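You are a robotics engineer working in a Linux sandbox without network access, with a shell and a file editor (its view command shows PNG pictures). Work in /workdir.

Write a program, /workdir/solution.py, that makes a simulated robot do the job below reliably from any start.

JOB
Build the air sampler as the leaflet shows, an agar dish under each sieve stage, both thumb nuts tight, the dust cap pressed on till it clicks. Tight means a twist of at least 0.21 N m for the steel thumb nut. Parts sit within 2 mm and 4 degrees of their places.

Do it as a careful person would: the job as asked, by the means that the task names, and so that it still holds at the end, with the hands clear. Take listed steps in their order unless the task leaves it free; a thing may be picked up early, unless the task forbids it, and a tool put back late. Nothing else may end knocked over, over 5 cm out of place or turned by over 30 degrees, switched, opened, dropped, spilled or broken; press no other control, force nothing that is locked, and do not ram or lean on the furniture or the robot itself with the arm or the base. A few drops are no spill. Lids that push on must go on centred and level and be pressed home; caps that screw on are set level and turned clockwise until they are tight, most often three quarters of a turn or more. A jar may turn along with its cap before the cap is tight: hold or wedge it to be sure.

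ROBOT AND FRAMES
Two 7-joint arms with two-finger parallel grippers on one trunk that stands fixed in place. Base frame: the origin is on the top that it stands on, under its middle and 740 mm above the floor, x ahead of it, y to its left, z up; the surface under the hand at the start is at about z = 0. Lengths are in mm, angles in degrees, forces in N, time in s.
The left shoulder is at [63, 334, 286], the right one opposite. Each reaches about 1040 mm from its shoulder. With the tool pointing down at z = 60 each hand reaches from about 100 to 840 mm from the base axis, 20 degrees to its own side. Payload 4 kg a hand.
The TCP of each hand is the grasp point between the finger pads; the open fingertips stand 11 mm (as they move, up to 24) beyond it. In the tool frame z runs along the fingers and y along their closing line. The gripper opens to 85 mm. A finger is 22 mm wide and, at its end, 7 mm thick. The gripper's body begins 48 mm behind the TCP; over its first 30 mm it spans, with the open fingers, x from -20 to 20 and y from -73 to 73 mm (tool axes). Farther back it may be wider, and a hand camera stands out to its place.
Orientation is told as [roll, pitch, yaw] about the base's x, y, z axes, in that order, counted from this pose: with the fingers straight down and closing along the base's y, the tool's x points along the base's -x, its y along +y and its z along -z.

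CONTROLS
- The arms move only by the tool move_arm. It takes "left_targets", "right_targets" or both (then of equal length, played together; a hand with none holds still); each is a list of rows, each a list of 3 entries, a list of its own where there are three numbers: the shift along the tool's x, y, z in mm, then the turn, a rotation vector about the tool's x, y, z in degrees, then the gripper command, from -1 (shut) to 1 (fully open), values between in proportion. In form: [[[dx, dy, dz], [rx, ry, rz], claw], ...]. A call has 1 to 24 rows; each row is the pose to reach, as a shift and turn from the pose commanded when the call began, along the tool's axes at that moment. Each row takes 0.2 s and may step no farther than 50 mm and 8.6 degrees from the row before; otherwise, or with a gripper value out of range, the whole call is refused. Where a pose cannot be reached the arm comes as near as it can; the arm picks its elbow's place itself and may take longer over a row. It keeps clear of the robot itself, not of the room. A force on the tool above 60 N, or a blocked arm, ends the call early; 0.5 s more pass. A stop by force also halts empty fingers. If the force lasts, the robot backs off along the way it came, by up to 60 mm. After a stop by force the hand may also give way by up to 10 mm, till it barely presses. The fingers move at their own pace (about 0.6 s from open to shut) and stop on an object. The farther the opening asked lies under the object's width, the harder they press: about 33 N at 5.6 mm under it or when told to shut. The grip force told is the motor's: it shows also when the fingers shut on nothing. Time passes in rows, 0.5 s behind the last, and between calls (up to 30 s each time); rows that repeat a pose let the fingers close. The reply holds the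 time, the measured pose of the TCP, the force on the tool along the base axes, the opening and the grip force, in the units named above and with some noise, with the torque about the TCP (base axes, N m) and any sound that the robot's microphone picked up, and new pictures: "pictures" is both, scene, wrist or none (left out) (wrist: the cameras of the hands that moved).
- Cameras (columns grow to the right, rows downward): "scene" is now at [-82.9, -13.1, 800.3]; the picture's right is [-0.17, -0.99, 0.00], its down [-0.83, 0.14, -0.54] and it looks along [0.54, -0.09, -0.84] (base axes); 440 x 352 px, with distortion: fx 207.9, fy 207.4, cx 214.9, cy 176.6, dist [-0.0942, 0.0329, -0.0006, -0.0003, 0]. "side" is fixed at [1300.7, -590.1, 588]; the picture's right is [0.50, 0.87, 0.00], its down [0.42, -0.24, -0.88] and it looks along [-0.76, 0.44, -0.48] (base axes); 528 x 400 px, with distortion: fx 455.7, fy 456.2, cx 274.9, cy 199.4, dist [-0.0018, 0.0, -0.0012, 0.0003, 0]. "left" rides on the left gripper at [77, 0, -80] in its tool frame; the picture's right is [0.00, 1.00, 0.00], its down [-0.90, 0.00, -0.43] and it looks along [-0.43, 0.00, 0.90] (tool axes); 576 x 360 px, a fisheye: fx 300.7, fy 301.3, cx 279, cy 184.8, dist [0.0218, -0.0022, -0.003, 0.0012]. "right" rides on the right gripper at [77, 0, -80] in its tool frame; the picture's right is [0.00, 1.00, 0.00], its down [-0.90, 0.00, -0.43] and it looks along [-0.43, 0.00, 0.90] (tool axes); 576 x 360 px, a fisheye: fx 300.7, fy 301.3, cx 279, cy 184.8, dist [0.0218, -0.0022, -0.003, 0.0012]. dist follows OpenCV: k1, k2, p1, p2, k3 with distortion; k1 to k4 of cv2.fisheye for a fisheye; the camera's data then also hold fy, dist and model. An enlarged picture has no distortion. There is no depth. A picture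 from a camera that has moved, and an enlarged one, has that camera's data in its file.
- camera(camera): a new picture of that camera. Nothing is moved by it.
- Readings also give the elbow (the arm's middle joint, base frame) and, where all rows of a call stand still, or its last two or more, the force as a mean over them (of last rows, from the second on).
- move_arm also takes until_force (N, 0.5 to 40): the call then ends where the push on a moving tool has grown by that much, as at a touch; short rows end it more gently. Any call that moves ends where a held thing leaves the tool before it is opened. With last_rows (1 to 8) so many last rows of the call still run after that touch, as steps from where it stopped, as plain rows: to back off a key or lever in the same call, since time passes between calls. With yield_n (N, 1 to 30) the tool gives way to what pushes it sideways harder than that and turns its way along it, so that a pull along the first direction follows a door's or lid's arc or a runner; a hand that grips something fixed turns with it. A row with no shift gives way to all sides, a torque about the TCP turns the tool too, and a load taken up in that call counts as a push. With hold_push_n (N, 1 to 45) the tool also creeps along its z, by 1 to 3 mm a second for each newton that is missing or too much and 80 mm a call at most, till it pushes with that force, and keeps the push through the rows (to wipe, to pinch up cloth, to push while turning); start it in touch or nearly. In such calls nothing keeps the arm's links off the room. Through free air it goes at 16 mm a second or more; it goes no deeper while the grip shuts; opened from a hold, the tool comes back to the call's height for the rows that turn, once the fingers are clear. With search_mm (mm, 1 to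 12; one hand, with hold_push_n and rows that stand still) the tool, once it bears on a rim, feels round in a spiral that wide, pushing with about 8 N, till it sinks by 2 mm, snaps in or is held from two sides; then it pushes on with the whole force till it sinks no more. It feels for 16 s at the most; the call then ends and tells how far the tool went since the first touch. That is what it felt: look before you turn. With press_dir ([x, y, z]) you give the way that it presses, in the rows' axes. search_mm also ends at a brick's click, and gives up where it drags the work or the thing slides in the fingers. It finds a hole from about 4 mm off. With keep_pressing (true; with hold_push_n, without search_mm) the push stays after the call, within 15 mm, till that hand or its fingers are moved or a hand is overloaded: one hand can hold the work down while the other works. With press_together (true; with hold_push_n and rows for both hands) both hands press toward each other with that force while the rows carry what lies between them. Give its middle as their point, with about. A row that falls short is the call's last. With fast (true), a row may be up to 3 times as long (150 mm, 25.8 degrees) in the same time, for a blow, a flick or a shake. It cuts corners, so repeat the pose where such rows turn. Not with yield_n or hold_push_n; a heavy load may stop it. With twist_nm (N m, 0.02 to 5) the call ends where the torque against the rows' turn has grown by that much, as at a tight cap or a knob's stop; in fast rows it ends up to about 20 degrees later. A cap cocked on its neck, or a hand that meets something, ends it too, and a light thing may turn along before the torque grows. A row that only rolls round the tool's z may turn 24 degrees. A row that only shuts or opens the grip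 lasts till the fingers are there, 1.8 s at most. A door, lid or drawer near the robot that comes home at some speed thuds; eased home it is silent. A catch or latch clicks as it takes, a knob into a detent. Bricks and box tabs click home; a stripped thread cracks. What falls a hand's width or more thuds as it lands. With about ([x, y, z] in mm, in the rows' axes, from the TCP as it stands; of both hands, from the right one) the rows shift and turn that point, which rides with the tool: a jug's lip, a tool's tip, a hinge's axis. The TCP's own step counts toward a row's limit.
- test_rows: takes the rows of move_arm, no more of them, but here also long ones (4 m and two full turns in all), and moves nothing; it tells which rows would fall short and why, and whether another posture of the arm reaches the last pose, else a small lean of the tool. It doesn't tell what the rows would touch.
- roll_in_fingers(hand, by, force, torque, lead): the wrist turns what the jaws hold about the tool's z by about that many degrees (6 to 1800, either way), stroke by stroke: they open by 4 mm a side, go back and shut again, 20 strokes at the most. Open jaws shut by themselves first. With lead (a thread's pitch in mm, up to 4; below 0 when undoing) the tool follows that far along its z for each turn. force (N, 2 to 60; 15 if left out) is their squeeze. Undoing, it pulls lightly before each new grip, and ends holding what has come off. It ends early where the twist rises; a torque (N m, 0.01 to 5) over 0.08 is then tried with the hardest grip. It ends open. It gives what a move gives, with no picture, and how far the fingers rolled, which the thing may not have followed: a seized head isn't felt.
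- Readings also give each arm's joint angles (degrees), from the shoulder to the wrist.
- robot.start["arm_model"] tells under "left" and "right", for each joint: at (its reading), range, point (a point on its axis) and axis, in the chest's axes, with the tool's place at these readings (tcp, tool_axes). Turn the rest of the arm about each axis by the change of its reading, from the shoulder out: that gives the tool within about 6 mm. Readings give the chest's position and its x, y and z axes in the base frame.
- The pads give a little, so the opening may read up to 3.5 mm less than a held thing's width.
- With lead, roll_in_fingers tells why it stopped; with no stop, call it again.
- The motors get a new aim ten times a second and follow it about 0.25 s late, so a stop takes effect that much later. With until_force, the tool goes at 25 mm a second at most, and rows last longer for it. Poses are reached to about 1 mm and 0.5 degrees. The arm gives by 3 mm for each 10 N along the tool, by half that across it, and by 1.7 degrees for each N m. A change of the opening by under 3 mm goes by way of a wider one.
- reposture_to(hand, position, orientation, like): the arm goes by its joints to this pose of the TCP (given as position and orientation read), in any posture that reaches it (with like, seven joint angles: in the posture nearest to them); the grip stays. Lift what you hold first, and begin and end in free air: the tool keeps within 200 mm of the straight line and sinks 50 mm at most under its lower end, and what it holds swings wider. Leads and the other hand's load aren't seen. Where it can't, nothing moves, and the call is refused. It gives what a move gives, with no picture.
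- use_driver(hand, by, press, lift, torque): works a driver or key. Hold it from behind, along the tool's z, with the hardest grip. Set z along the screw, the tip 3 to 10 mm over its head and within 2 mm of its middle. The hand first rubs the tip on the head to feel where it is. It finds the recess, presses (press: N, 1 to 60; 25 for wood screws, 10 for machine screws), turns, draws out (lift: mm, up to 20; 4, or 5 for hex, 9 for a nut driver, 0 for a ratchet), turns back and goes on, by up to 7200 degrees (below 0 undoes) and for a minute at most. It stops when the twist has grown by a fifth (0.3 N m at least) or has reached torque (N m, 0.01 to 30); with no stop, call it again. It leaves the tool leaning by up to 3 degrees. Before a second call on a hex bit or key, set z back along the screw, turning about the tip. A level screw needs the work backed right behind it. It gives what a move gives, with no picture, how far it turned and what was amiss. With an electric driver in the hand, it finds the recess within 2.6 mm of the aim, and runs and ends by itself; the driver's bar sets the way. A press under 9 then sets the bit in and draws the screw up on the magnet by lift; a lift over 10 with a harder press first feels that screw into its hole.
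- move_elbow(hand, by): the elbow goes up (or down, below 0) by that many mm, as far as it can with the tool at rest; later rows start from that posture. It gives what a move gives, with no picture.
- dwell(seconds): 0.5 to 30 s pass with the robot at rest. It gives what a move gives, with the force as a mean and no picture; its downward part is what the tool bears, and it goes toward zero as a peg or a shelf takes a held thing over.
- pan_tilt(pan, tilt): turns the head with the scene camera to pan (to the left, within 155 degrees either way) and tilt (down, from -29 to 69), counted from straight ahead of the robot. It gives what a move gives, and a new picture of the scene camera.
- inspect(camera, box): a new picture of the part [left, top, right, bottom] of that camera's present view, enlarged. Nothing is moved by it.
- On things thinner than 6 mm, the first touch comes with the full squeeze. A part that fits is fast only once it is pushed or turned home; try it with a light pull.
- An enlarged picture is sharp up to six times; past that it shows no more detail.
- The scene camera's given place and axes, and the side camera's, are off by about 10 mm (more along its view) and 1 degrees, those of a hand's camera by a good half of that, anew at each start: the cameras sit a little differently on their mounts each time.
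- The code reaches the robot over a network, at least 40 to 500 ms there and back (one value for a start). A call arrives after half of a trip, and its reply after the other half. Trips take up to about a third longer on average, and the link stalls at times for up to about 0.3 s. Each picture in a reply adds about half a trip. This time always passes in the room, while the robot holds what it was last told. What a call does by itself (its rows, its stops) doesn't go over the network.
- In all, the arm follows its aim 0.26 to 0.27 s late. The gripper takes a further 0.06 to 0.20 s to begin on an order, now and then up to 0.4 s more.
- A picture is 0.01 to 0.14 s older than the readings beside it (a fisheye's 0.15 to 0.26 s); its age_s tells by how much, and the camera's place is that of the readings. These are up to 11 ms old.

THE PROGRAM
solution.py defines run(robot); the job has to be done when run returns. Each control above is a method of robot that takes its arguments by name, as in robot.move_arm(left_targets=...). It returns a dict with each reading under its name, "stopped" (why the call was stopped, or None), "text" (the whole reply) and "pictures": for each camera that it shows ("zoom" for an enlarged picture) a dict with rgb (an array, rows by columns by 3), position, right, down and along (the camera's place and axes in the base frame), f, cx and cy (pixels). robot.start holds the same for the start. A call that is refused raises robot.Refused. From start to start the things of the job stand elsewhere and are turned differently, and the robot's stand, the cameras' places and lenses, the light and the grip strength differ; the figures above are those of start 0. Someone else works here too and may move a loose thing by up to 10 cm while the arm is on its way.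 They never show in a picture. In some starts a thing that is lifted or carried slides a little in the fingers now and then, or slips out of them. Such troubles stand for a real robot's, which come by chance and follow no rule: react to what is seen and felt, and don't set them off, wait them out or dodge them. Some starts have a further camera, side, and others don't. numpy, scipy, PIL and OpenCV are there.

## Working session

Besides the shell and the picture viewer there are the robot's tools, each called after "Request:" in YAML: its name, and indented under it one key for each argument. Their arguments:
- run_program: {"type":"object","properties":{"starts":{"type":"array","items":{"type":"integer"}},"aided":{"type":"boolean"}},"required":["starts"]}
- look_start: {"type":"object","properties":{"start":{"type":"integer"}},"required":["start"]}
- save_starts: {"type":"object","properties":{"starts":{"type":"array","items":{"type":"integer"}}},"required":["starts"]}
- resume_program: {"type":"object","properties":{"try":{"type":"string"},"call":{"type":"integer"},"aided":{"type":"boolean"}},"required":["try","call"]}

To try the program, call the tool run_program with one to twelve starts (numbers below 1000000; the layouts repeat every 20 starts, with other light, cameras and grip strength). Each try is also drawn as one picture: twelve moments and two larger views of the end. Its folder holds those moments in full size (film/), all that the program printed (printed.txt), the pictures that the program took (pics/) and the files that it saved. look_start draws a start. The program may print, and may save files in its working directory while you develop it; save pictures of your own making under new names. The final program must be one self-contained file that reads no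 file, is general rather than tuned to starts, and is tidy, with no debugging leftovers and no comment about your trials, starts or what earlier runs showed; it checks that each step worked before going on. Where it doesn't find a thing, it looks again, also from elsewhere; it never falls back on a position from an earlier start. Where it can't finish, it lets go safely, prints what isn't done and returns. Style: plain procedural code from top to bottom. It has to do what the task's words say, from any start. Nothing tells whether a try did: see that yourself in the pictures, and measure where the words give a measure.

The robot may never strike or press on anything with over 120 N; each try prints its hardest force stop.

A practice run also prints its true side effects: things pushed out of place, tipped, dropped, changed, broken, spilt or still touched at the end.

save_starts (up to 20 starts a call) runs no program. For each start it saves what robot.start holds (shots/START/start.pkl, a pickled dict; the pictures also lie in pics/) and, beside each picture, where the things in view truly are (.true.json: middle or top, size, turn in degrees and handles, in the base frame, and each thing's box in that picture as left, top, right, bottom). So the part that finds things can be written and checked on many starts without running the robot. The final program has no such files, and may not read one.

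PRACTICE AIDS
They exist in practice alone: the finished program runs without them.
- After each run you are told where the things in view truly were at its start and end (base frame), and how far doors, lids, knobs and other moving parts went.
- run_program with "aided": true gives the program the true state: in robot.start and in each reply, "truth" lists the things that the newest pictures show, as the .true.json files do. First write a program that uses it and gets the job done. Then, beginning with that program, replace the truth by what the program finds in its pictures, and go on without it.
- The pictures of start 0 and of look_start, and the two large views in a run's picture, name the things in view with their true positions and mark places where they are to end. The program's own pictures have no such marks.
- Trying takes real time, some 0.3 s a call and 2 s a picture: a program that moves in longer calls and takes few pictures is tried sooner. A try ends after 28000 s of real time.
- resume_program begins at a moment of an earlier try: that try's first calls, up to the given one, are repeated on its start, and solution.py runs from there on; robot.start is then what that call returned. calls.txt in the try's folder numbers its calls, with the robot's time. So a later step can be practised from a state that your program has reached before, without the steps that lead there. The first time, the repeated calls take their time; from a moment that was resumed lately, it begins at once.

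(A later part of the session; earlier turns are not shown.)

```bash
cd /workdir/dev; cat src/40_see.py
```

```text
# ---------------------------------------------------------------- pictures

def enlarge(camera, box):
    """A pinhole picture of a part of a camera's view."""
    picture = S.robot.inspect(camera=camera, box=[int(value) for value in box])["pictures"]["zoom"]
    left, _, right = np.linalg.svd(np.array([picture["right"], picture["down"], picture["along"]], float).T)
    return SimpleNamespace(camera=camera, rgb=np.asarray(picture["rgb"], np.float32), f=picture["f"],
                           position=np.array(picture["position"], float), axes=left @ right,
                           middle=np.array([picture["cx"], picture["cy"]]))


def zoom(hand, target, radius):
    """An enlarged picture of what lies within the radius round the target."""
    lens = S.lens[hand]
    position, axes = measured(hand)
    looking = axes @ rotation([0, -CAMERA_PITCH, 0]) @ rotation([0, 0, 90])
    raw = SimpleNamespace(camera=hand, position=position + axes @ CAMERA_IN_TOOL, axes=looking, f=1.0, middle=0.0)
    slope = project(raw, target[:3])
    steepness = max(np.linalg.norm(slope), 1e-6)
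    middle = np.array([lens["cx"], lens["cy"]]) + lens["f"] * np.arctan(steepness) * slope / steepness
    half = max(36.0, lens["f"] * np.arctan(radius / np.linalg.norm(target[:3] - raw.position)))
    size = np.array(lens["rgb"].shape[1::-1])
    low, high = np.clip(middle - half, 0, size), np.clip(middle + half, 0, size)
    if (high - low).min() < 24:
        raise Setback(f"the {hand} camera does not face its target")
    view = enlarge(hand, (*low, *high))
    view.tool, view.opening = (position, axes), S.reading[hand + "_gripper_width"]
    return view


def eye(view, mount=None):
    """The camera's place, corrected for how it sits on its mount."""
    return view.position + view.axes @ (S.mount[view.camera] if mount is None else mount)[:3]


def project(view, points, mount=None):
    """Pixels of points. A mount holds the camera's shift, its turn and its lens's error in percent."""
    mount = S.mount[view.camera] if mount is None else mount
    local = (points - eye(view, mount)) @ (view.axes @ rotation(mount[3:6]))
    slope = local[..., :2] / np.maximum(local[..., 2:], 1.0)
    steepness = np.linalg.norm(slope, axis=-1, keepdims=True) + 1e-9
    angle = np.minimum(np.arctan(steepness) * (1 + mount[6] / 100), 1.5)
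    return view.middle + view.f * slope * np.tan(angle) / steepness


def inside(view, pixels, margin=2.0):
    return ((pixels >= margin) & (pixels < np.array(view.rgb.shape[1::-1]) - 1 - margin)).all(-1)


def sample(image, pixels):
    spots = pixels.reshape(-1, pixels.shape[-2] if pixels.ndim > 1 else 1, 2).astype(np.float32)
    values = cv2.remap(image, spots, None, cv2.INTER_LINEAR, borderMode=cv2.BORDER_REPLICATE)
    return values.reshape(*pixels.shape[:-1], -1)


def pixels_per_mm(view, point):
    return view.f / ((point[:3] - view.position) @ view.axes[:, 2])


def top_view(view, image, centre, half, step):
    """The level plane through the centre as seen in the image, and which of it is in view."""
    ticks = np.arange(-half, half + step / 2, step)
    xs, ys = np.meshgrid(centre[0] + ticks[::8], centre[1] + ticks[::8])
    coarse = project(view, np.stack([xs, ys, np.full_like(xs, centre[2])], -1)).astype(np.float32)
    shrink = np.array([[0.125, 0, 0], [0, 0.125, 0]])
    pixels = cv2.warpAffine(coarse, shrink, (len(ticks),) * 2, flags=cv2.INTER_LINEAR | cv2.WARP_INVERSE_MAP,
                            borderValue=(-1e4, -1e4))
    return cv2.remap(image, pixels, None, cv2.INTER_LINEAR, borderMode=cv2.BORDER_REPLICATE), inside(view, pixels)


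def edge_field(image, faint):
    """Edges as doubled-angle vectors, of about length 1 where they are clear, whatever their sign."""
    gx, gy = (cv2.Sobel(image, cv2.CV_32F, *order, scale=0.125) for order in ((1, 0), (0, 1)))
    xx, yy, xy = (gx * gx).mean(-1), (gy * gy).mean(-1), (gx * gy).mean(-1)
    around = cv2.dilate(xx + yy, np.ones((3, 3)))
    return np.stack([xx - yy, 2 * xy], -1) / (around + faint ** 2)[..., None]


def hue_and_saturation(view, rgb):
    """With the light's colour taken out; the bench, which fills most of a picture, is bluish grey."""
    light = np.median(view.rgb[::8, ::8].reshape(-1, 3), axis=0) / BENCH_TINT
    hue, saturation = [], []
    for colour in (rgb / (light / light.max()), rgb):
        hsv = cv2.cvtColor(colour.astype(np.float32).reshape(-1, 1, 3), cv2.COLOR_RGB2HSV).reshape(rgb.shape)
        hue.append(hsv[..., 0])
        saturation.append(hsv[..., 1])
    return hue[0], np.minimum(*saturation)


# ---------------------------------------------------------------- outlines of the things

def ring(radius, z, weight=1.0, centre=(0.0, 0.0), gap=1.5):
    """A circular edge as rows of point, tangent and weight."""
    out = compass(np.linspace(0, 360, max(int(2 * np.pi * radius / gap), 32), endpoint=False))
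    return np.c_[[*centre, z] + radius * out, np.cross(UP[:3], out), np.full(len(out), weight)]


def rectangle(half_length, half_width, z, gap=2.0):
    """A level rectangle; its short sides weigh as much as its long ones."""
    corners = np.array([[1, 1, 0], [-1, 1, 0], [-1, -1, 0], [1, -1, 0]]) * [half_length, half_width, 0] + [0, 0, z]
    sides = []
    for start, end in zip(corners, np.roll(corners, -1, 0)):
        length = np.linalg.norm(end - start)
        points = np.linspace(start, end, int(length / gap))[1:-1]
        sides.append(np.c_[points, np.tile(np.r_[(end - start) / length, 2 * half_width / length], (len(points), 1))])
    return np.vstack(sides)


def outline_of(kind):
    rings = [ring(*corner) for corner in PROFILES.get(kind, []) if corner[2]]
    if kind == "yoke":
        rings = [ring(9.0, 10.0, 0.5)] + [ring(5.0, 10.0, 0.3, (x, 0)) for x in (-ROD_OFFSET, ROD_OFFSET)]
    return np.vstack(rings + ([rectangle(*OBLONGS[kind])] if kind in OBLONGS else []))


OUTLINES = {kind: outline_of(kind) for kind in (*PROFILES, *OBLONGS)}


def placed(points, place):
    return place[:3] + points @ place_axes(place).T


def behind_fingers(view, points):
    position, axes = view.tool
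    rays = (points + np.linspace(0, 0.9, 19)[:, None, None] * (eye(view) - points) - position) @ axes
    beside = np.abs(rays[..., 1]) - view.opening / 2
    return ((np.abs(rays[..., 0]) < 13) & (beside > -1) & (beside < 18) & (rays[..., 2] < fingertip(view.opening) + 1)).any(0)


def facing(view, kind, place):
    """The rows of the outline that the thing itself does not hide from the view."""
    outline = OUTLINES[kind]
    if kind not in PROFILES:
        return outline
    sight = (eye(view) - place[:3]) @ place_axes(place) - outline[:, :3]
    sight /= np.linalg.norm(sight, axis=1, keepdims=True)
    rays = outline[:, :3] + np.r_[0.5:8:0.5, 8:50:2][:, None, None] * sight
    radii, heights, _ = np.array(PROFILES[kind]).T
    surface = np.interp(np.hypot(rays[..., 0], rays[..., 1]), np.minimum.accumulate(radii[::-1])[::-1], heights)
    return outline[(rays[..., 2] > surface - 0.05).all(0)]


def outline_in(view, kind, place):
    """The outline as the view shows it: points in the thing's frame, pixels, normals, weights and the share in view."""
    outline = facing(view, kind, place)
    points = placed(outline[:, :3], place)
    pixels = project(view, points)
    along = project(view, placed(outline[:, :3] + 0.1 * outline[:, 3:6], place)) - pixels
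    normals = along[:, ::-1] * [1, -1] / (np.linalg.norm(along, axis=1, keepdims=True) + 1e-9)
    shown = inside(view, pixels) & ~behind_fingers(view, points)
    return SimpleNamespace(points=outline[shown, :3], pixels=pixels[shown], normals=normals[shown],
                           weights=outline[shown, 6], share=outline[shown, 6].sum() / max(outline[:, 6].sum(), 1))


def agreement(view, seen, pixels, scale):
    """How well the picture's edges at these pixels run along the outline's, point by point."""
    blur = 0.6 if scale < 3 else 0.9
    fields = view.__dict__.setdefault("edges", {})
    if blur not in fields:
        fields[blur] = edge_field(cv2.GaussianBlur(view.rgb, (0, 0), blur), FAINT_EDGE / (0.4 + blur))
    x, y = seen.normals.T
    return (sample(fields[blur], pixels) * np.c_[x * x - y * y, 2 * x * y]).sum(-1)


def support(view, kind, place):
    """How well the picture's edges bear out a thing at a place, from 0 to about 1."""
    seen, scale = outline_in(view, kind, place), pixels_per_mm(view, place)
    if seen.share < 0.5:
        return 0.0
    slack = np.array([-1, 0, 1])[:, None, None] * max(0.2 * scale, 1.0)
    return np.average(agreement(view, seen, seen.pixels + slack * seen.normals, scale).max(0), weights=seen.weights) * np.sqrt(seen.share)


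def best_of(view, kind, place, changes):
    """Tries all these changes of the place, and gives the place that the picture's edges bear out best."""
    seen = outline_in(view, kind, place)
    if seen.share < 0.3:
        return place
    pick = slice(None, None, 1 + len(seen.points) // 300)
    seen = SimpleNamespace(**{name: getattr(seen, name)[pick] for name in ("points", "pixels", "normals", "weights")})
    slopes = np.array([project(view, placed(seen.points, place + step)) - seen.pixels for step in np.eye(6)], np.float32)
    scores = [agreement(view, seen, seen.pixels + np.tensordot(batch, slopes, 1), pixels_per_mm(view, place)) @ seen.weights
              for batch in np.array_split(changes.astype(np.float32), 1 + len(changes) // 2000)]
    return place + changes[np.argmax(np.concatenate(scores))]


def changes_along(*ways):
    """All combinations of steps along the ways, each given as a direction, a reach and a step."""
    ticks = np.meshgrid(*[np.arange(-round(reach / step), round(reach / step) + 1) * step for _, reach, step in ways])
    return np.stack(ticks, -1).reshape(-1, len(ways)) @ np.array([direction for direction, _, _ in ways])


def edge_matches(view, kind, place, window):
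    """For the outline's points, the nearest clear edge within the window (mm) along their normals."""
    seen, scale = outline_in(view, kind, place), pixels_per_mm(view, place)
    seen.view, normals = view, seen.normals
    if len(normals) < 8:
        return seen
    offsets = np.arange(-8, 9) * max(window * scale, 2.0) / 7
    smooth = cv2.GaussianBlur(view.rgb, (0, 0), max(0.6, 0.1 * scale))
    spots = seen.pixels[:, None] + offsets[:, None] * normals[:, None]
    aside = 0.25 * scale * (normals[:, ::-1] * [1, -1])[:, None]
    rise = sum(sample(smooth, spots + step * aside + 0.5 * normals[:, None])
               - sample(smooth, spots + step * aside - 0.5 * normals[:, None]) for step in (-1, 0, 1)) / 3
    strength = np.sqrt((rise ** 2).mean(-1)) * scale
    before, middle, after = strength[:, :-2], strength[:, 1:-1], strength[:, 2:]
    merit = (middle > before) * (middle >= after) * np.sqrt(middle) * np.exp(-1.5 * (offsets[1:-1] / offsets[-2]) ** 2)
    rows, best = np.arange(len(normals)), merit.argmax(1)
    before, middle, after = before[rows, best], middle[rows, best], after[rows, best]
    shift = offsets[best + 1] + 0.5 * (offsets[1] - offsets[0]) * (after - before) / np.maximum(2 * middle - before - after, 1e-6)
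    seen.pixels = seen.pixels + (merit[rows, best] > 0)[:, None] * shift[:, None] * normals
    seen.weights = (merit[rows, best] > 0) * np.sqrt(seen.weights) * middle / np.hypot(middle, 4 * FAINT_EDGE) / scale
    return seen


def misfit(match, place, mount=None):
    """How far the outline lies from its matched edges, in mm, eased for strays and scaled for least squares."""
    gaps = ((project(match.view, placed(match.points, place), mount) - match.pixels) * match.normals).sum(1)
    gaps = gaps * match.weights / EDGE_ERROR
    return np.sign(gaps) * np.sqrt(np.log1p(gaps ** 2) * 40 / max(len(gaps), 40))


def refine(view, kind, place, spread, windows):
    """The place that best fits the view's edges. The spread tells how far each figure may stray."""
    expected, spread = place, np.array(spread, float)
    free = spread > 0
    place = np.array(place, float)
    for window in windows:
        match = edge_matches(view, kind, place, window)

        def residuals(values):
            place[free] = values
            return np.r_[misfit(match, place), (values - expected[free]) / spread[free]]

        place[free] = least_squares(residuals, place[free], method="lm", max_nfev=80).x
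    return place


def towards_eye(view, place):
    """The change of a place that raises it by 1 mm and leaves it where it is in the picture."""
    sight = eye(view) - place[:3]
    return np.r_[sight / sight[2], 0.0, 0.0, 0.0]


def fit(view, kind, place, reach, rise=0.0, turn=0.0, tip=None):
    """The place of a thing that may be off by so much sideways, in height, in yaw, and tipped as given."""
    scale = pixels_per_mm(view, place)
    step, size = max(0.25, 1.0 / scale), np.abs(OUTLINES[kind][:, 0]).max()
    depth_step = 1.5 * step * (eye(view)[2] - place[2]) / size
    for share, coarseness in ((1.0, 1.4), (0.2, 1.0)):
        ways = [(ALONG_X, max(share * reach, 3 * step), coarseness * step), (ALONG_Y, max(share * reach, 3 * step), coarseness * step)]
        if rise:
            ways.append((towards_eye(view, place), max(share * rise, depth_step / 2), coarseness * depth_step / 2))
        if turn:
            ways.append((ABOUT_Z, share * turn, np.degrees(coarseness * step / size)))
        if tip is not None:
            ways.append((tip, 15.0 * share, np.degrees(2 * coarseness * step / size)))
        place = best_of(view, kind, place, changes_along(*ways))
    spread = np.array([1.0, 1.0, 2.0 * (rise > 0), 1.0 * (turn > 0)] + [2.0 * (tip is not None)] * 2)
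    return refine(view, kind, place, spread * max(1.0, 2 / scale * 3), (1.8 * step, 1.4 * step))


# ---------------------------------------------------------------- finding things

def likely_places(view, kind, centre, half, count):
    """The places near the centre where the edges on the thing's top fit best, by trying them all."""
    oblong = kind in OBLONGS
    outline = rectangle(*OBLONGS[kind], 1.0) if oblong else np.vstack([ring(*circle, gap=0.5) for circle in TOP_RINGS[kind]])
    step = max(1.5, half / 150) if oblong else max(0.5, half / 320)
    reach = int(np.linalg.norm(outline[:, :2], axis=1).max() / step) + 3
    size = 8 * step * np.ceil((half + (110 if oblong else 30)) / step / 8)
    fields = view.__dict__.setdefault("planes", {})
    for z in np.unique(outline[:, 2].round()):
        if (z, size, *centre[:3]) not in fields:
            smooth = cv2.GaussianBlur(view.rgb, (0, 0), max(0.3, 0.5 * step * pixels_per_mm(view, centre)))
            image, seen = top_view(view, smooth, centre[:3] + [0, 0, z], size, step)
            fields[z, size, *centre[:3]] = edge_field(image, FAINT_EDGE * min(step, 1.0)) * seen[..., None]
    yaws, totals = np.arange(0, 180, 2.5) if oblong else [0.0], []
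    for yaw in yaws:
        turned, total = rotation([0, 0, yaw]), 0.0
        cells = np.round(outline[:, :3] @ turned.T / step).astype(int) + reach
        doubled = 2 * np.radians(bearing(outline[:, 3:6]) + yaw + 90)
        for z in np.unique(outline[:, 2].round()):
            level = outline[:, 2].round() == z
            for layer, wave in enumerate((np.cos, np.sin)):
                kernel = np.zeros((2 * reach + 1,) * 2)
                np.add.at(kernel, (cells[level, 1], cells[level, 0]), (wave(doubled) * outline[:, 6])[level] / outline[:, 6].sum())
                total = total + cv2.filter2D(fields[z, size, *centre[:3]][..., layer], -1, kernel)
        totals.append(cv2.GaussianBlur(total, (0, 0), 0.7))
    total, best = np.max(totals, 0), np.argmax(totals, 0)
    peaks = np.argwhere((total == cv2.dilate(total, np.ones((int(15 / step),) * 2))) & (total > 0.1))
    peaks = [(i, j) for i, j in peaks[np.argsort(-total[tuple(peaks.T)])] if np.abs(np.array([i, j]) * step - size).max() <= half]
    return [place_at(centre[0] + j * step - size, centre[1] + i * step - size, centre[2], yaws[best[i, j]])
            for i, j in peaks[:count]]


def colour_at(view, place, radius, z):
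    """The median colour on a circle round the thing's axis."""
    return np.median(sample(view.rgb, project(view, placed(ring(radius, z)[:, :3], place))), axis=0)


def name_by_looks(view, kind, place):
    """The name of the thing, if its colours suit the kind."""
    if kind == "stage":
        hue, saturation = hue_and_saturation(view, colour_at(view, place, 20.7, 26))
        name = min(STAGE_HUES, key=lambda colour: abs(wrap(hue - STAGE_HUES[colour])))
        return name if saturation > 0.22 else None
    radius, z = {"dish": (11, 10), "cone": (22, 20), "yoke": (13, 10), "nut": (9, 15), "cap": (8, 16)}[kind]
    face, bench = colour_at(view, place, radius, z), np.median(view.rgb[::8, ::8])
    hue, saturation = hue_and_saturation(view, face)
    if kind == "dish":
        suits = saturation > 0.12 and 20 < hue < 75 and hue_and_saturation(view, colour_at(view, place, 22, 13))[1] < 0.7 * saturation
    elif kind == "yoke":
        suits = face.mean() < 0.75 * bench
    elif kind == "cap":
        suits = saturation < 0.15 and min(face.mean(), colour_at(view, place, 2, z).mean()) > 1.1 * bench
    else:
        suits = max(saturation, hue_and_saturation(view, colour_at(view, place, *TOP_RINGS[kind][0]))[1]) < 0.3
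    return kind if suits else None


def sightings(view, kind, centre, half, count=8):
    """The things of one kind that the view shows near the centre."""
    found = []
    for place in likely_places(view, kind, centre, half, count):
        name = name_by_looks(view, kind, place)
        if name is not None:
            if kind in OBLONGS:
                place = refine(view, kind, place, (2, 2, 0, 2, 0, 0), (2.5, 1.5))
            found.append(SimpleNamespace(kind=kind, name=name, place=place, view=view, score=support(view, kind, place)))
    return found


def leaflet_in(view):
    """How well the leaflet's coloured drawings fit the view at best, and the middle of its lower edge there."""
    step, half, slope = 6.0, 1056.0, np.radians(LEAFLET_SLOPE)
    hue, saturation = hue_and_saturation(view, view.rgb)
    paper = np.clip(5 * (view.rgb[..., 0] / np.percentile(view.rgb[..., 0], 35) - 1.25), 0, 1) * (saturation < 0.25)
    layers = []
    for colour, _, up in LEAFLET_SPOTS:
        ink = np.exp(-(wrap(hue - STAGE_HUES[colour]) / (25 if colour in COLOURS[:2] else 14)) ** 2)
        ink = ink * np.clip(5 * saturation - 1.2, 0, 1)
        image, seen = top_view(view, np.dstack([ink, paper]).astype(np.float32), UP[:3] * up * np.sin(slope), half, step)
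        ink, around = (cv2.GaussianBlur(image[..., i] * seen, (0, 0), blur / step) for i, blur in enumerate((12, 25)))
        layers.append(np.sqrt(np.minimum(ink, 0.4)) * np.minimum(3 * around, 1))
    best = (0.0, None)
    for yaw in np.arange(0, 360, 2.5):
        total = 0.0
        for layer, (_, along, up) in zip(layers, LEAFLET_SPOTS):
            dx, dy, _ = (along * compass(yaw) + up * np.cos(slope) * compass(yaw + 90)) / step
            total = total + cv2.warpAffine(layer, np.array([[1, 0, -dx], [0, 1, -dy]]), layer.shape) / len(layers)
        _, score, _, (i, j) = cv2.minMaxLoc(total)
        if score > best[0]:
            best = (score, place_at(i * step - half, j * step - half, yaw=yaw))
    return best
```

```bash
cd /workdir/dev; cat src/50_stock.py src/60_handle.py
```

```text
# ---------------------------------------------------------------- taking stock

def use(hand):
    """Gets the other arm out of this one's way."""
    for other in HANDS:
        if other != hand:
            park(other)


def hidden(view, point, things):
    sight = eye(view) - point
    ray = point + np.arange(2.0, min(np.linalg.norm(sight) - 60, 300), 4.0)[:, None] * sight / np.linalg.norm(sight)
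    return distances(ray, np.array(things)).min() < 0


def top_of(thing):
    return placed(UP[:3] * KINDS[thing.kind].height, thing.place)


def loose_parts():
    return [part for part in S.parts if not part.fitted]


def overlap(one, other):
    """Whether two things would stand in one another."""
    return any(distances(top_of(a)[None] * [1, 1, 0], np.array(part_obstacles(b))).min() < 0.6 * KINDS[a.kind].radius
               for a, b in ((one, other), (other, one)))


def parts_in(view, centre, half):
    """The parts that the view shows on the bench; of two claims on one spot the stronger stands."""
    fixed = obstacles(view.camera, loose_parts())
    claims = [seen for kind in KINDS for seen in sightings(view, kind, centre, half, 3 if kind == "yoke" else 7)
              if seen.score > KINDS[kind].least and not hidden(view, top_of(seen), fixed)]
    kept = []
    for seen in sorted(claims, key=lambda claim: KINDS[claim.kind].least - claim.score):
        if not any(overlap(seen, other) or hidden(view, top_of(seen), part_obstacles(other))
                   or hidden(view, top_of(other), part_obstacles(seen)) for other in kept):
            kept.append(seen)
    return kept


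def take_stock(hand, centre, radius):
    """Takes a picture round the centre and brings the list of loose parts up to date with it.

    Only a close picture can tell that a part is gone, or overrule a clearer sighting.
    """
    centre = np.r_[centre[:2], 0.0]
    view = zoom(hand, centre, radius)
    close, unseen = radius < 160, loose_parts()
    for seen in parts_in(view, centre, radius):
        rivals = [part for part in loose_parts() if overlap(part, seen)]
        unseen = [part for part in unseen if not overlap(part, seen)]
        if close or all(part.score < seen.score for part in rivals):
            for part in rivals:
                forget(part)
            part = next((part for part in rivals if part.kind == seen.kind), SimpleNamespace(fitted=False, failures=0))
            part.kind, part.name, part.place, part.score = seen.kind, seen.name, seen.place, seen.score
            S.parts.append(part)
            S.bench.append(part.place[:2])
    for part in unseen if close else []:
        top = top_of(part)
        in_view = (np.abs(top - centre)[:2].max() < radius - 5 and inside(view, project(view, top), 50)
                   and not behind_fingers(view, top[None])[0] and not hidden(view, top, obstacles(hand, [part])))
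        if in_view and support(view, part.kind, part.place) < 0.7 * KINDS[part.kind].least:
            forget(part)


def known(part):
    return any(other is part for other in S.parts)


def forget(part):
    S.parts = [other for other in S.parts if other is not part]


def missing():
    names = [part.name for part in S.parts + [held.part for held in S.held.values() if held]]
    return [name for name in sorted(set(STEPS)) if names.count(name) < STEPS.count(name)]


def bench_spots(hand, around, shift=0.0):
    """The middles of the pictures that cover this hand's side of the bench, the nearest first."""
    spots = [np.array([x + shift, SIDE[hand] * (y + shift), 0.0]) for x in (40, 360, 680, 980) for y in (90, 400)]
    return sorted(spots, key=lambda spot: np.linalg.norm(spot[:2] - around[:2]))


def find_leaflet():
    height, width = np.shape(S.lens["scene"]["rgb"])[:2]
    best = (0.0, None)
    for pan, tilt in ((0, 69), (0, 45), (50, 60), (-50, 60), (140, 69), (-140, 69)):
        note(S.robot.pan_tilt(pan=pan, tilt=tilt))
        best = max(best, leaflet_in(enlarge("scene", (0, 0, width, height))), key=lambda found: found[0])
        if best[0] > 0.25:
            break
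    if best[0] < 0.15:
        raise Setback("the leaflet is nowhere to be seen")
    S.leaflet = best[1]


def look_closer_at_leaflet(hand):
    middle = S.leaflet[:3] + 80 * compass(S.leaflet[3] + 90) + 160 * UP[:3]
    if np.linalg.norm(middle - S.base[:3]) < 420 and middle[0] > 0 and go_and_view(hand, middle, (380, 460)):
        score, place = leaflet_in(zoom(hand, middle, 260))
        if score > 0.25 and np.linalg.norm(place[:2] - S.leaflet[:2]) < 60:
            S.leaflet = place


def base_in(view, centre, half):
    """The base's place as this view alone tells it, or None."""
    leaflet = leaflet_obstacles()
    places = [refine(view, "base", place, (3, 3, 8, 1, 1, 1), (5.0, 2.5, 1.5, 1.0))
              for place in likely_places(view, "base", centre, half, 3) if not hidden(view, place[:3], leaflet)]
    best = max(places, key=lambda place: support(view, "base", place), default=None)
    return best if best is not None and support(view, "base", best) > 0.6 else None


def find_base():
    for shift in (0.0, -150.0):
        for hand in reversed(HANDS):
            use(hand)
            for spot in bench_spots(hand, np.array([380.0, 0.0]), shift):
                if go_and_view(hand, spot, (480, 600, 720)):
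                    place = base_in(zoom(hand, spot, 300), spot, 300)
                    if place is not None:
                        S.base = place_at(*place[:2], yaw=place[3])
                        return
    raise Setback("the sampler's base is nowhere to be seen")


def adjust_camera(hand, matches):
    """Solves for the camera's mount and the base's place from the edges matched in several views."""
    expected = np.r_[np.zeros(7), S.base[:2], 0.0, S.base[3]]
    spread = np.array([8, 8, 8, 1, 1, 1, 0.3, 30, 30, 0.05, 5])

    def residuals(values):
        gaps = [misfit(match, place_at(*values[7:]), values[:7]) for match in matches]
        return np.concatenate(gaps + [(values - expected) / spread])

    def rough(values):
        return np.sign(residuals(values)) * np.sqrt(np.expm1(np.minimum(residuals(values) ** 2, 50)))

    values = np.r_[S.mount[hand], S.base[:4]]
    for function in (rough, residuals):
        values = least_squares(function, values, x_scale=spread, max_nfev=40).x
    S.mount[hand], S.base = values[:7], place_at(*values[7:])


def calibrate(hand):
    """Finds how the hand's camera sits on its mount, by looking at the base from several sides."""
    outward, views, matches = bearing(S.base[:3] - SHOULDER[hand]), [], []
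    for turn, lean, aside, span in ((-115, 0, 0, 330), (-40, 25, 120, 400), (-40, 25, -120, 400),
                                    (20, 0, 0, 330), (50, 40, 0, 400), (115, 0, 0, 330)):
        def wish(poses, spans):
            return np.abs(wrap(poses[:, 3] - outward - turn)) + 0.7 * np.abs(poses[:, 4] - lean) + 0.2 * spans

        if go_and_view(hand, S.base[:3] + aside * compass(outward + turn + 90), (span, span + 70, span + 140), wish):
            view = zoom(hand, S.base, 135)
            place = base_in(view, S.base, 35)
            if place is not None:
                place[3] = S.base[3] + wrap(2 * (place[3] - S.base[3])) / 2
                views.append(view)
                matches.append(edge_matches(view, "base", place, 1.0))
    if len(views) < 4:
        raise Setback(f"the {hand} camera does not see the base from enough sides")
    adjust_camera(hand, matches)
    for window in (2.5, 1.2):
        S.calibration[hand] = [edge_matches(view, "base", S.base, window) for view in views]
        adjust_camera(hand, S.calibration[hand])


def calibrate_close_up(hand):
    """Adds views of the base's ring from where the parts will be held."""
    matches = S.calibration[hand]
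    for heading in building_headings(hand)[::-1]:
        travel(hand, np.r_[S.base[:2], 72.0, heading, 0.0], 66.0)
        view = zoom(hand, S.base[:3] + (SEAT_Z + SPIGOT) * UP[:3], 42)
        place = fit(view, "seat", S.base, 5.0, 6.0)
        if support(view, "seat", place) > 0.4:
            matches.append(edge_matches(view, "seat", place, 0.4))
    adjust_camera(hand, matches)


def search(hand, shift=0.0):
    """Looks over the hand's side of the bench until no part is missing."""
    use(hand)
    if hand not in S.calibration:
        base = S.base
        try:
            calibrate(hand)
        finally:
            S.base = base
    for spot in bench_spots(hand, S.base, shift):
        if missing() and go_and_view(hand, spot, (450, 560, 700)):
            take_stock(hand, spot, 290)


def search_everywhere(name=None):
    """Searches with both hands, and again from elsewhere, until the named part (or every part) is known."""
    for shift in (0.0, -160.0, 80.0):
        for hand in sorted(HANDS, key=lambda hand: hand != S.builder):
            if missing() if name is None else name in missing():
                try:
                    search(hand, shift)
                except Setback as setback:
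                    print(setback)


def search_near(hand, place):
    """Looks for a missing part round the place where it was last, closely at first."""
    spot = np.r_[place[:2], 0.0]
    for radius, ranges in ((150, (260, 320, 380)), (290, (450, 560, 700))):
        if missing() and go_and_view(hand, spot, ranges):
            take_stock(hand, spot, radius)


# ---------------------------------------------------------------- picking up

def backed_off(poses, distance):
    return poses - distance * np.concatenate([tool_axes(poses)[..., 2], 0 * poses[..., :2]], -1)


def grasp_poses(part, headings, lean):
    """Poses with the pads on the part's axis and the fingers' lowest corner at its gripping height."""
    kind, side = KINDS[part.kind], -1 if lean < 0 else 1
    poses = np.c_[np.zeros((len(headings), 3)), headings, np.full(len(headings), lean)]
    axes = tool_axes(poses)
    corner = part.place[:3] + kind.grip * UP[:3] - side * 11 * max(1 - abs(lean) / 45, 0) ** 2 * compass(poses[:, 3])
    poses[:, :3] = corner + side * 11 * axes[..., 0] - fingertip(kind.width) * axes[..., 2]
    return poses


def grasps(hand, part, lean, skew=0):
    """Clear grasps of the part with this lean, the roomiest first. Skew turns the fingers off the yoke's length."""
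    kind, things = KINDS[part.kind], obstacles(hand, [part], other_parked=True)
    headings = np.arange(0.0, 360, 10)
    if kind.half_length:
        headings = part.place[3] + np.unique([skew, -skew, 180 + skew, 180 - skew])
    width = kind.width / np.cos(np.radians(skew)) + 22 * np.tan(np.radians(skew))
    found = []
    for pose in grasp_poses(part, headings, lean):
        way = np.array([backed_off(pose, distance) for distance in (0, 20, 45, LOOK_BACK)] + [pose + 45 * UP])
        arm = posture(hand, way)
        if not arm.good.all():
            continue
        for opening in (width + 16, width + 8):
            gap = clearance(hand, way, opening, things).min()
            if gap > 4:
                merit = min(gap, 25) + opening - width - 0.06 * arm.turned[0]
                found.append(SimpleNamespace(hand=hand, pose=pose, opening=opening, skew=skew, merit=merit))
                break
    return sorted(found, key=lambda grasp: -grasp.merit)


def grasp_choices(part):
    """Grasps by preference: upright by the building hand, else leaning as little as may be."""
    skews = (0, 15, 30, 42) if KINDS[part.kind].half_length else (0,)
    options = [(hand, lean, skew) for hand in HANDS for lean in (0, 8, -8, 16, -16, 24, -24, 32, -32, 40, 48, 55) for skew in skews]

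    def effort(option):
        hand, lean, skew = option
        return abs(lean) + skew + (0 if hand == S.builder else 10 if outer_side_open(hand) else 200)

    for hand, lean, skew in sorted(options, key=effort):
        yield from grasps(hand, part, lean, skew)[:3]


def approach(part):
    """Brings a hand to where it looks down its fingers at the part, and gives the grasp."""
    for _, grasp in zip(range(6), grasp_choices(part)):
        if grasp.hand not in S.calibration:
            search(grasp.hand)
        use(grasp.hand)
        try:
            travel(grasp.hand, backed_off(grasp.pose, LOOK_BACK), 85.0)
            return grasp
        except Blocked:
            continue
    raise Setback(f"the {part.name} cannot be reached")


def close_up(hand, kind, place):
    size = KINDS[kind]
    return zoom(hand, place[:3] + size.height / 2 * UP[:3], max(size.radius, size.half_length, size.height / 2) + 14)


def locate(hand, part, reach):
    """Measures the part's place in a close picture. Tells whether it is within reach of where it was thought."""
    view = close_up(hand, part.kind, part.place)
    place = fit(view, part.kind, part.place, reach, turn=4.0 * (part.kind in OBLONGS))
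    found = support(view, part.kind, place) > CLEAR_SUPPORT
    if found:
        part.place = place
    return found


def pick_up(part):
    """Takes the part off the bench and gives the hand that holds it."""
    grasp, kind = approach(part), KINDS[part.kind]
    hand, heading, lean = grasp.hand, grasp.pose[3], grasp.pose[4]
    if part.place[2] == 0:
        take_stock(hand, part.place, 125)
    if not known(part):
        search_near(hand, part.place)
        raise Setback(f"the {part.name} is not where it was")
    choices = [choice for choice in grasps(hand, part, lean, grasp.skew) if abs(wrap(choice.pose[3] - heading)) < 25]
    if not choices:
        raise Setback(f"the {part.name} needs another grasp")
    grasp, yaw = choices[0], part.place[3]
    glide(hand, backed_off(grasp.pose, 34 if part.kind != "cone" else 40), grasp.opening)
    if not locate(hand, part, 6):
        raise Setback(f"the {part.name} is not where it was")
    heading = grasp.pose[3] + (wrap(2 * (part.place[3] - yaw)) / 2 if kind.half_length else 0)
    pose = grasp_poses(part, [heading], lean)[0]
    settle(hand, backed_off(pose, kind.height - kind.grip + 6), 1.2)
    if feel_along(hand, pose, 7.0, 3.0):
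        raise Setback(f"the fingers met something on the way to the {part.name}")
    width = set_fingers(hand, kind.width - 7)[hand + "_gripper_width"]
    if not -4 < width - kind.width < (12 if grasp.skew else 2):
        raise Setback(f"the fingers closed to {width:.0f} mm on the {part.name}")
    place = part.place + [0, 0, 0, wrap(2 * (heading - part.place[3])) / 2 if kind.half_length else 0, 0, 0]
    hold_as_placed(hand, part, place)
    S.held[hand].origin[1] = 0.0
    forget(part)
    glide(hand, pose + 30 * UP, speed=12.0)
    return hand


# ---------------------------------------------------------------- putting down

def look_at_load(hand):
    """Measures how the part sits between the fingers. It is taken to have slid or tipped only if that fits clearly better."""
    kind, expected, pivot = S.held[hand].part.kind, held_place(hand), measured(hand)[1][:, 1]
    view, turn = close_up(hand, kind, expected), 3.0 * (kind in OBLONGS)
    tip = np.r_[np.cross(KINDS[kind].height * UP[:3], np.radians(pivot)), 0.0, pivot[:2]]
    place = fit(view, kind, expected, 2.5, turn=turn)
    place = better_of(view, kind, place, fit(view, kind, expected - 2 * ALONG_Z, 6.0, 6.0, turn / 3))
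    if support(view, kind, place) < CLEAR_SUPPORT + 0.1:
        place = better_of(view, kind, place, fit(view, kind, expected - 2 * ALONG_Z, 5.0, 6.0, tip=tip))
    hold_as_placed(hand, S.held[hand].part, place)


def better_of(view, kind, plain, other):
    return other if support(view, kind, other) > support(view, kind, plain) + 0.04 else plain


def carry_pose(held, spot, heading):
    """The pose that holds the part upright with its underside at the spot."""
    upright = held.axes[:, 2]
    lean = np.degrees(np.arctan2(upright[0], -upright[2]))
    pose = np.r_[0.0, 0.0, 0.0, heading, lean if abs(lean) > 1.0 else 0.0]
    pose[:3] = spot[:3] - tool_axes(pose) @ held.origin
    return pose


def release(hand, z):
    """Lets go of the part, which stands at this height, and lifts the fingers off it."""
    part, place = S.held[hand].part, held_place(hand)
    part.place, S.held[hand] = place_at(*place[:2], z, place[3]), None
    S.parts.append(part)
    set_fingers(hand, S.reading[hand + "_gripper_width"] + 14)
    glide(hand, S.aim[hand] + 38 * UP, speed=15.0)


def free_spots(hand):
    """Poses that put the held part on a free piece of bench where the building hand can take it upright."""
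    held, things = S.held[hand], obstacles(hand)
    kind = KINDS[held.part.kind]
    spots = lattice((-100, -600, 0), (900, 600, 0), 25)[:, :3]
    spots = spots[Delaunay(np.array(S.bench)).find_simplex(spots[:, :2]) >= 0]
    room = distances(spots + 5 * UP[:3], things).min(1) - max(kind.radius, kind.half_length)
    costs = (0.15 * np.abs(np.linalg.norm(spots - SHOULDER[S.builder] * [1, 1, 0], axis=1) - 430)
             + 0.03 * np.linalg.norm(spots - S.aim[hand][:3], axis=1) - np.minimum(room, 55))
    for spot in spots[np.argsort(costs)][np.sort(np.flatnonzero(room[np.argsort(costs)] > 8))][:150]:
        for turn in (0, 30, -30, 60, -60, 90, -90):
            pose = carry_pose(held, spot, bearing(spot - SHOULDER[hand]) + turn)
            way = np.array([pose, pose + 60 * UP])
            if posture(hand, way).good.all() and clearance(hand, way, kind.width + 14, things, held).min() > 10:
                there = SimpleNamespace(kind=held.part.kind, place=place_at(*spot, pose[3]))
                if grasps(S.builder, there, 0):
                    yield spot, pose[3]
                    break


def set_aside(hand):
    """Puts the held part down on the bench."""
    for _, (spot, heading) in zip(range(5), free_spots(hand)):
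        try:
            travel(hand, carry_pose(S.held[hand], spot + 16 * UP[:3], heading))
        except Blocked:
            continue
        feel_along(hand, carry_pose(S.held[hand], spot - 8 * UP[:3], heading), 3.0, 2.0)
        return release(hand, 0.0)
    raise Setback("there is no free spot on the bench")
```

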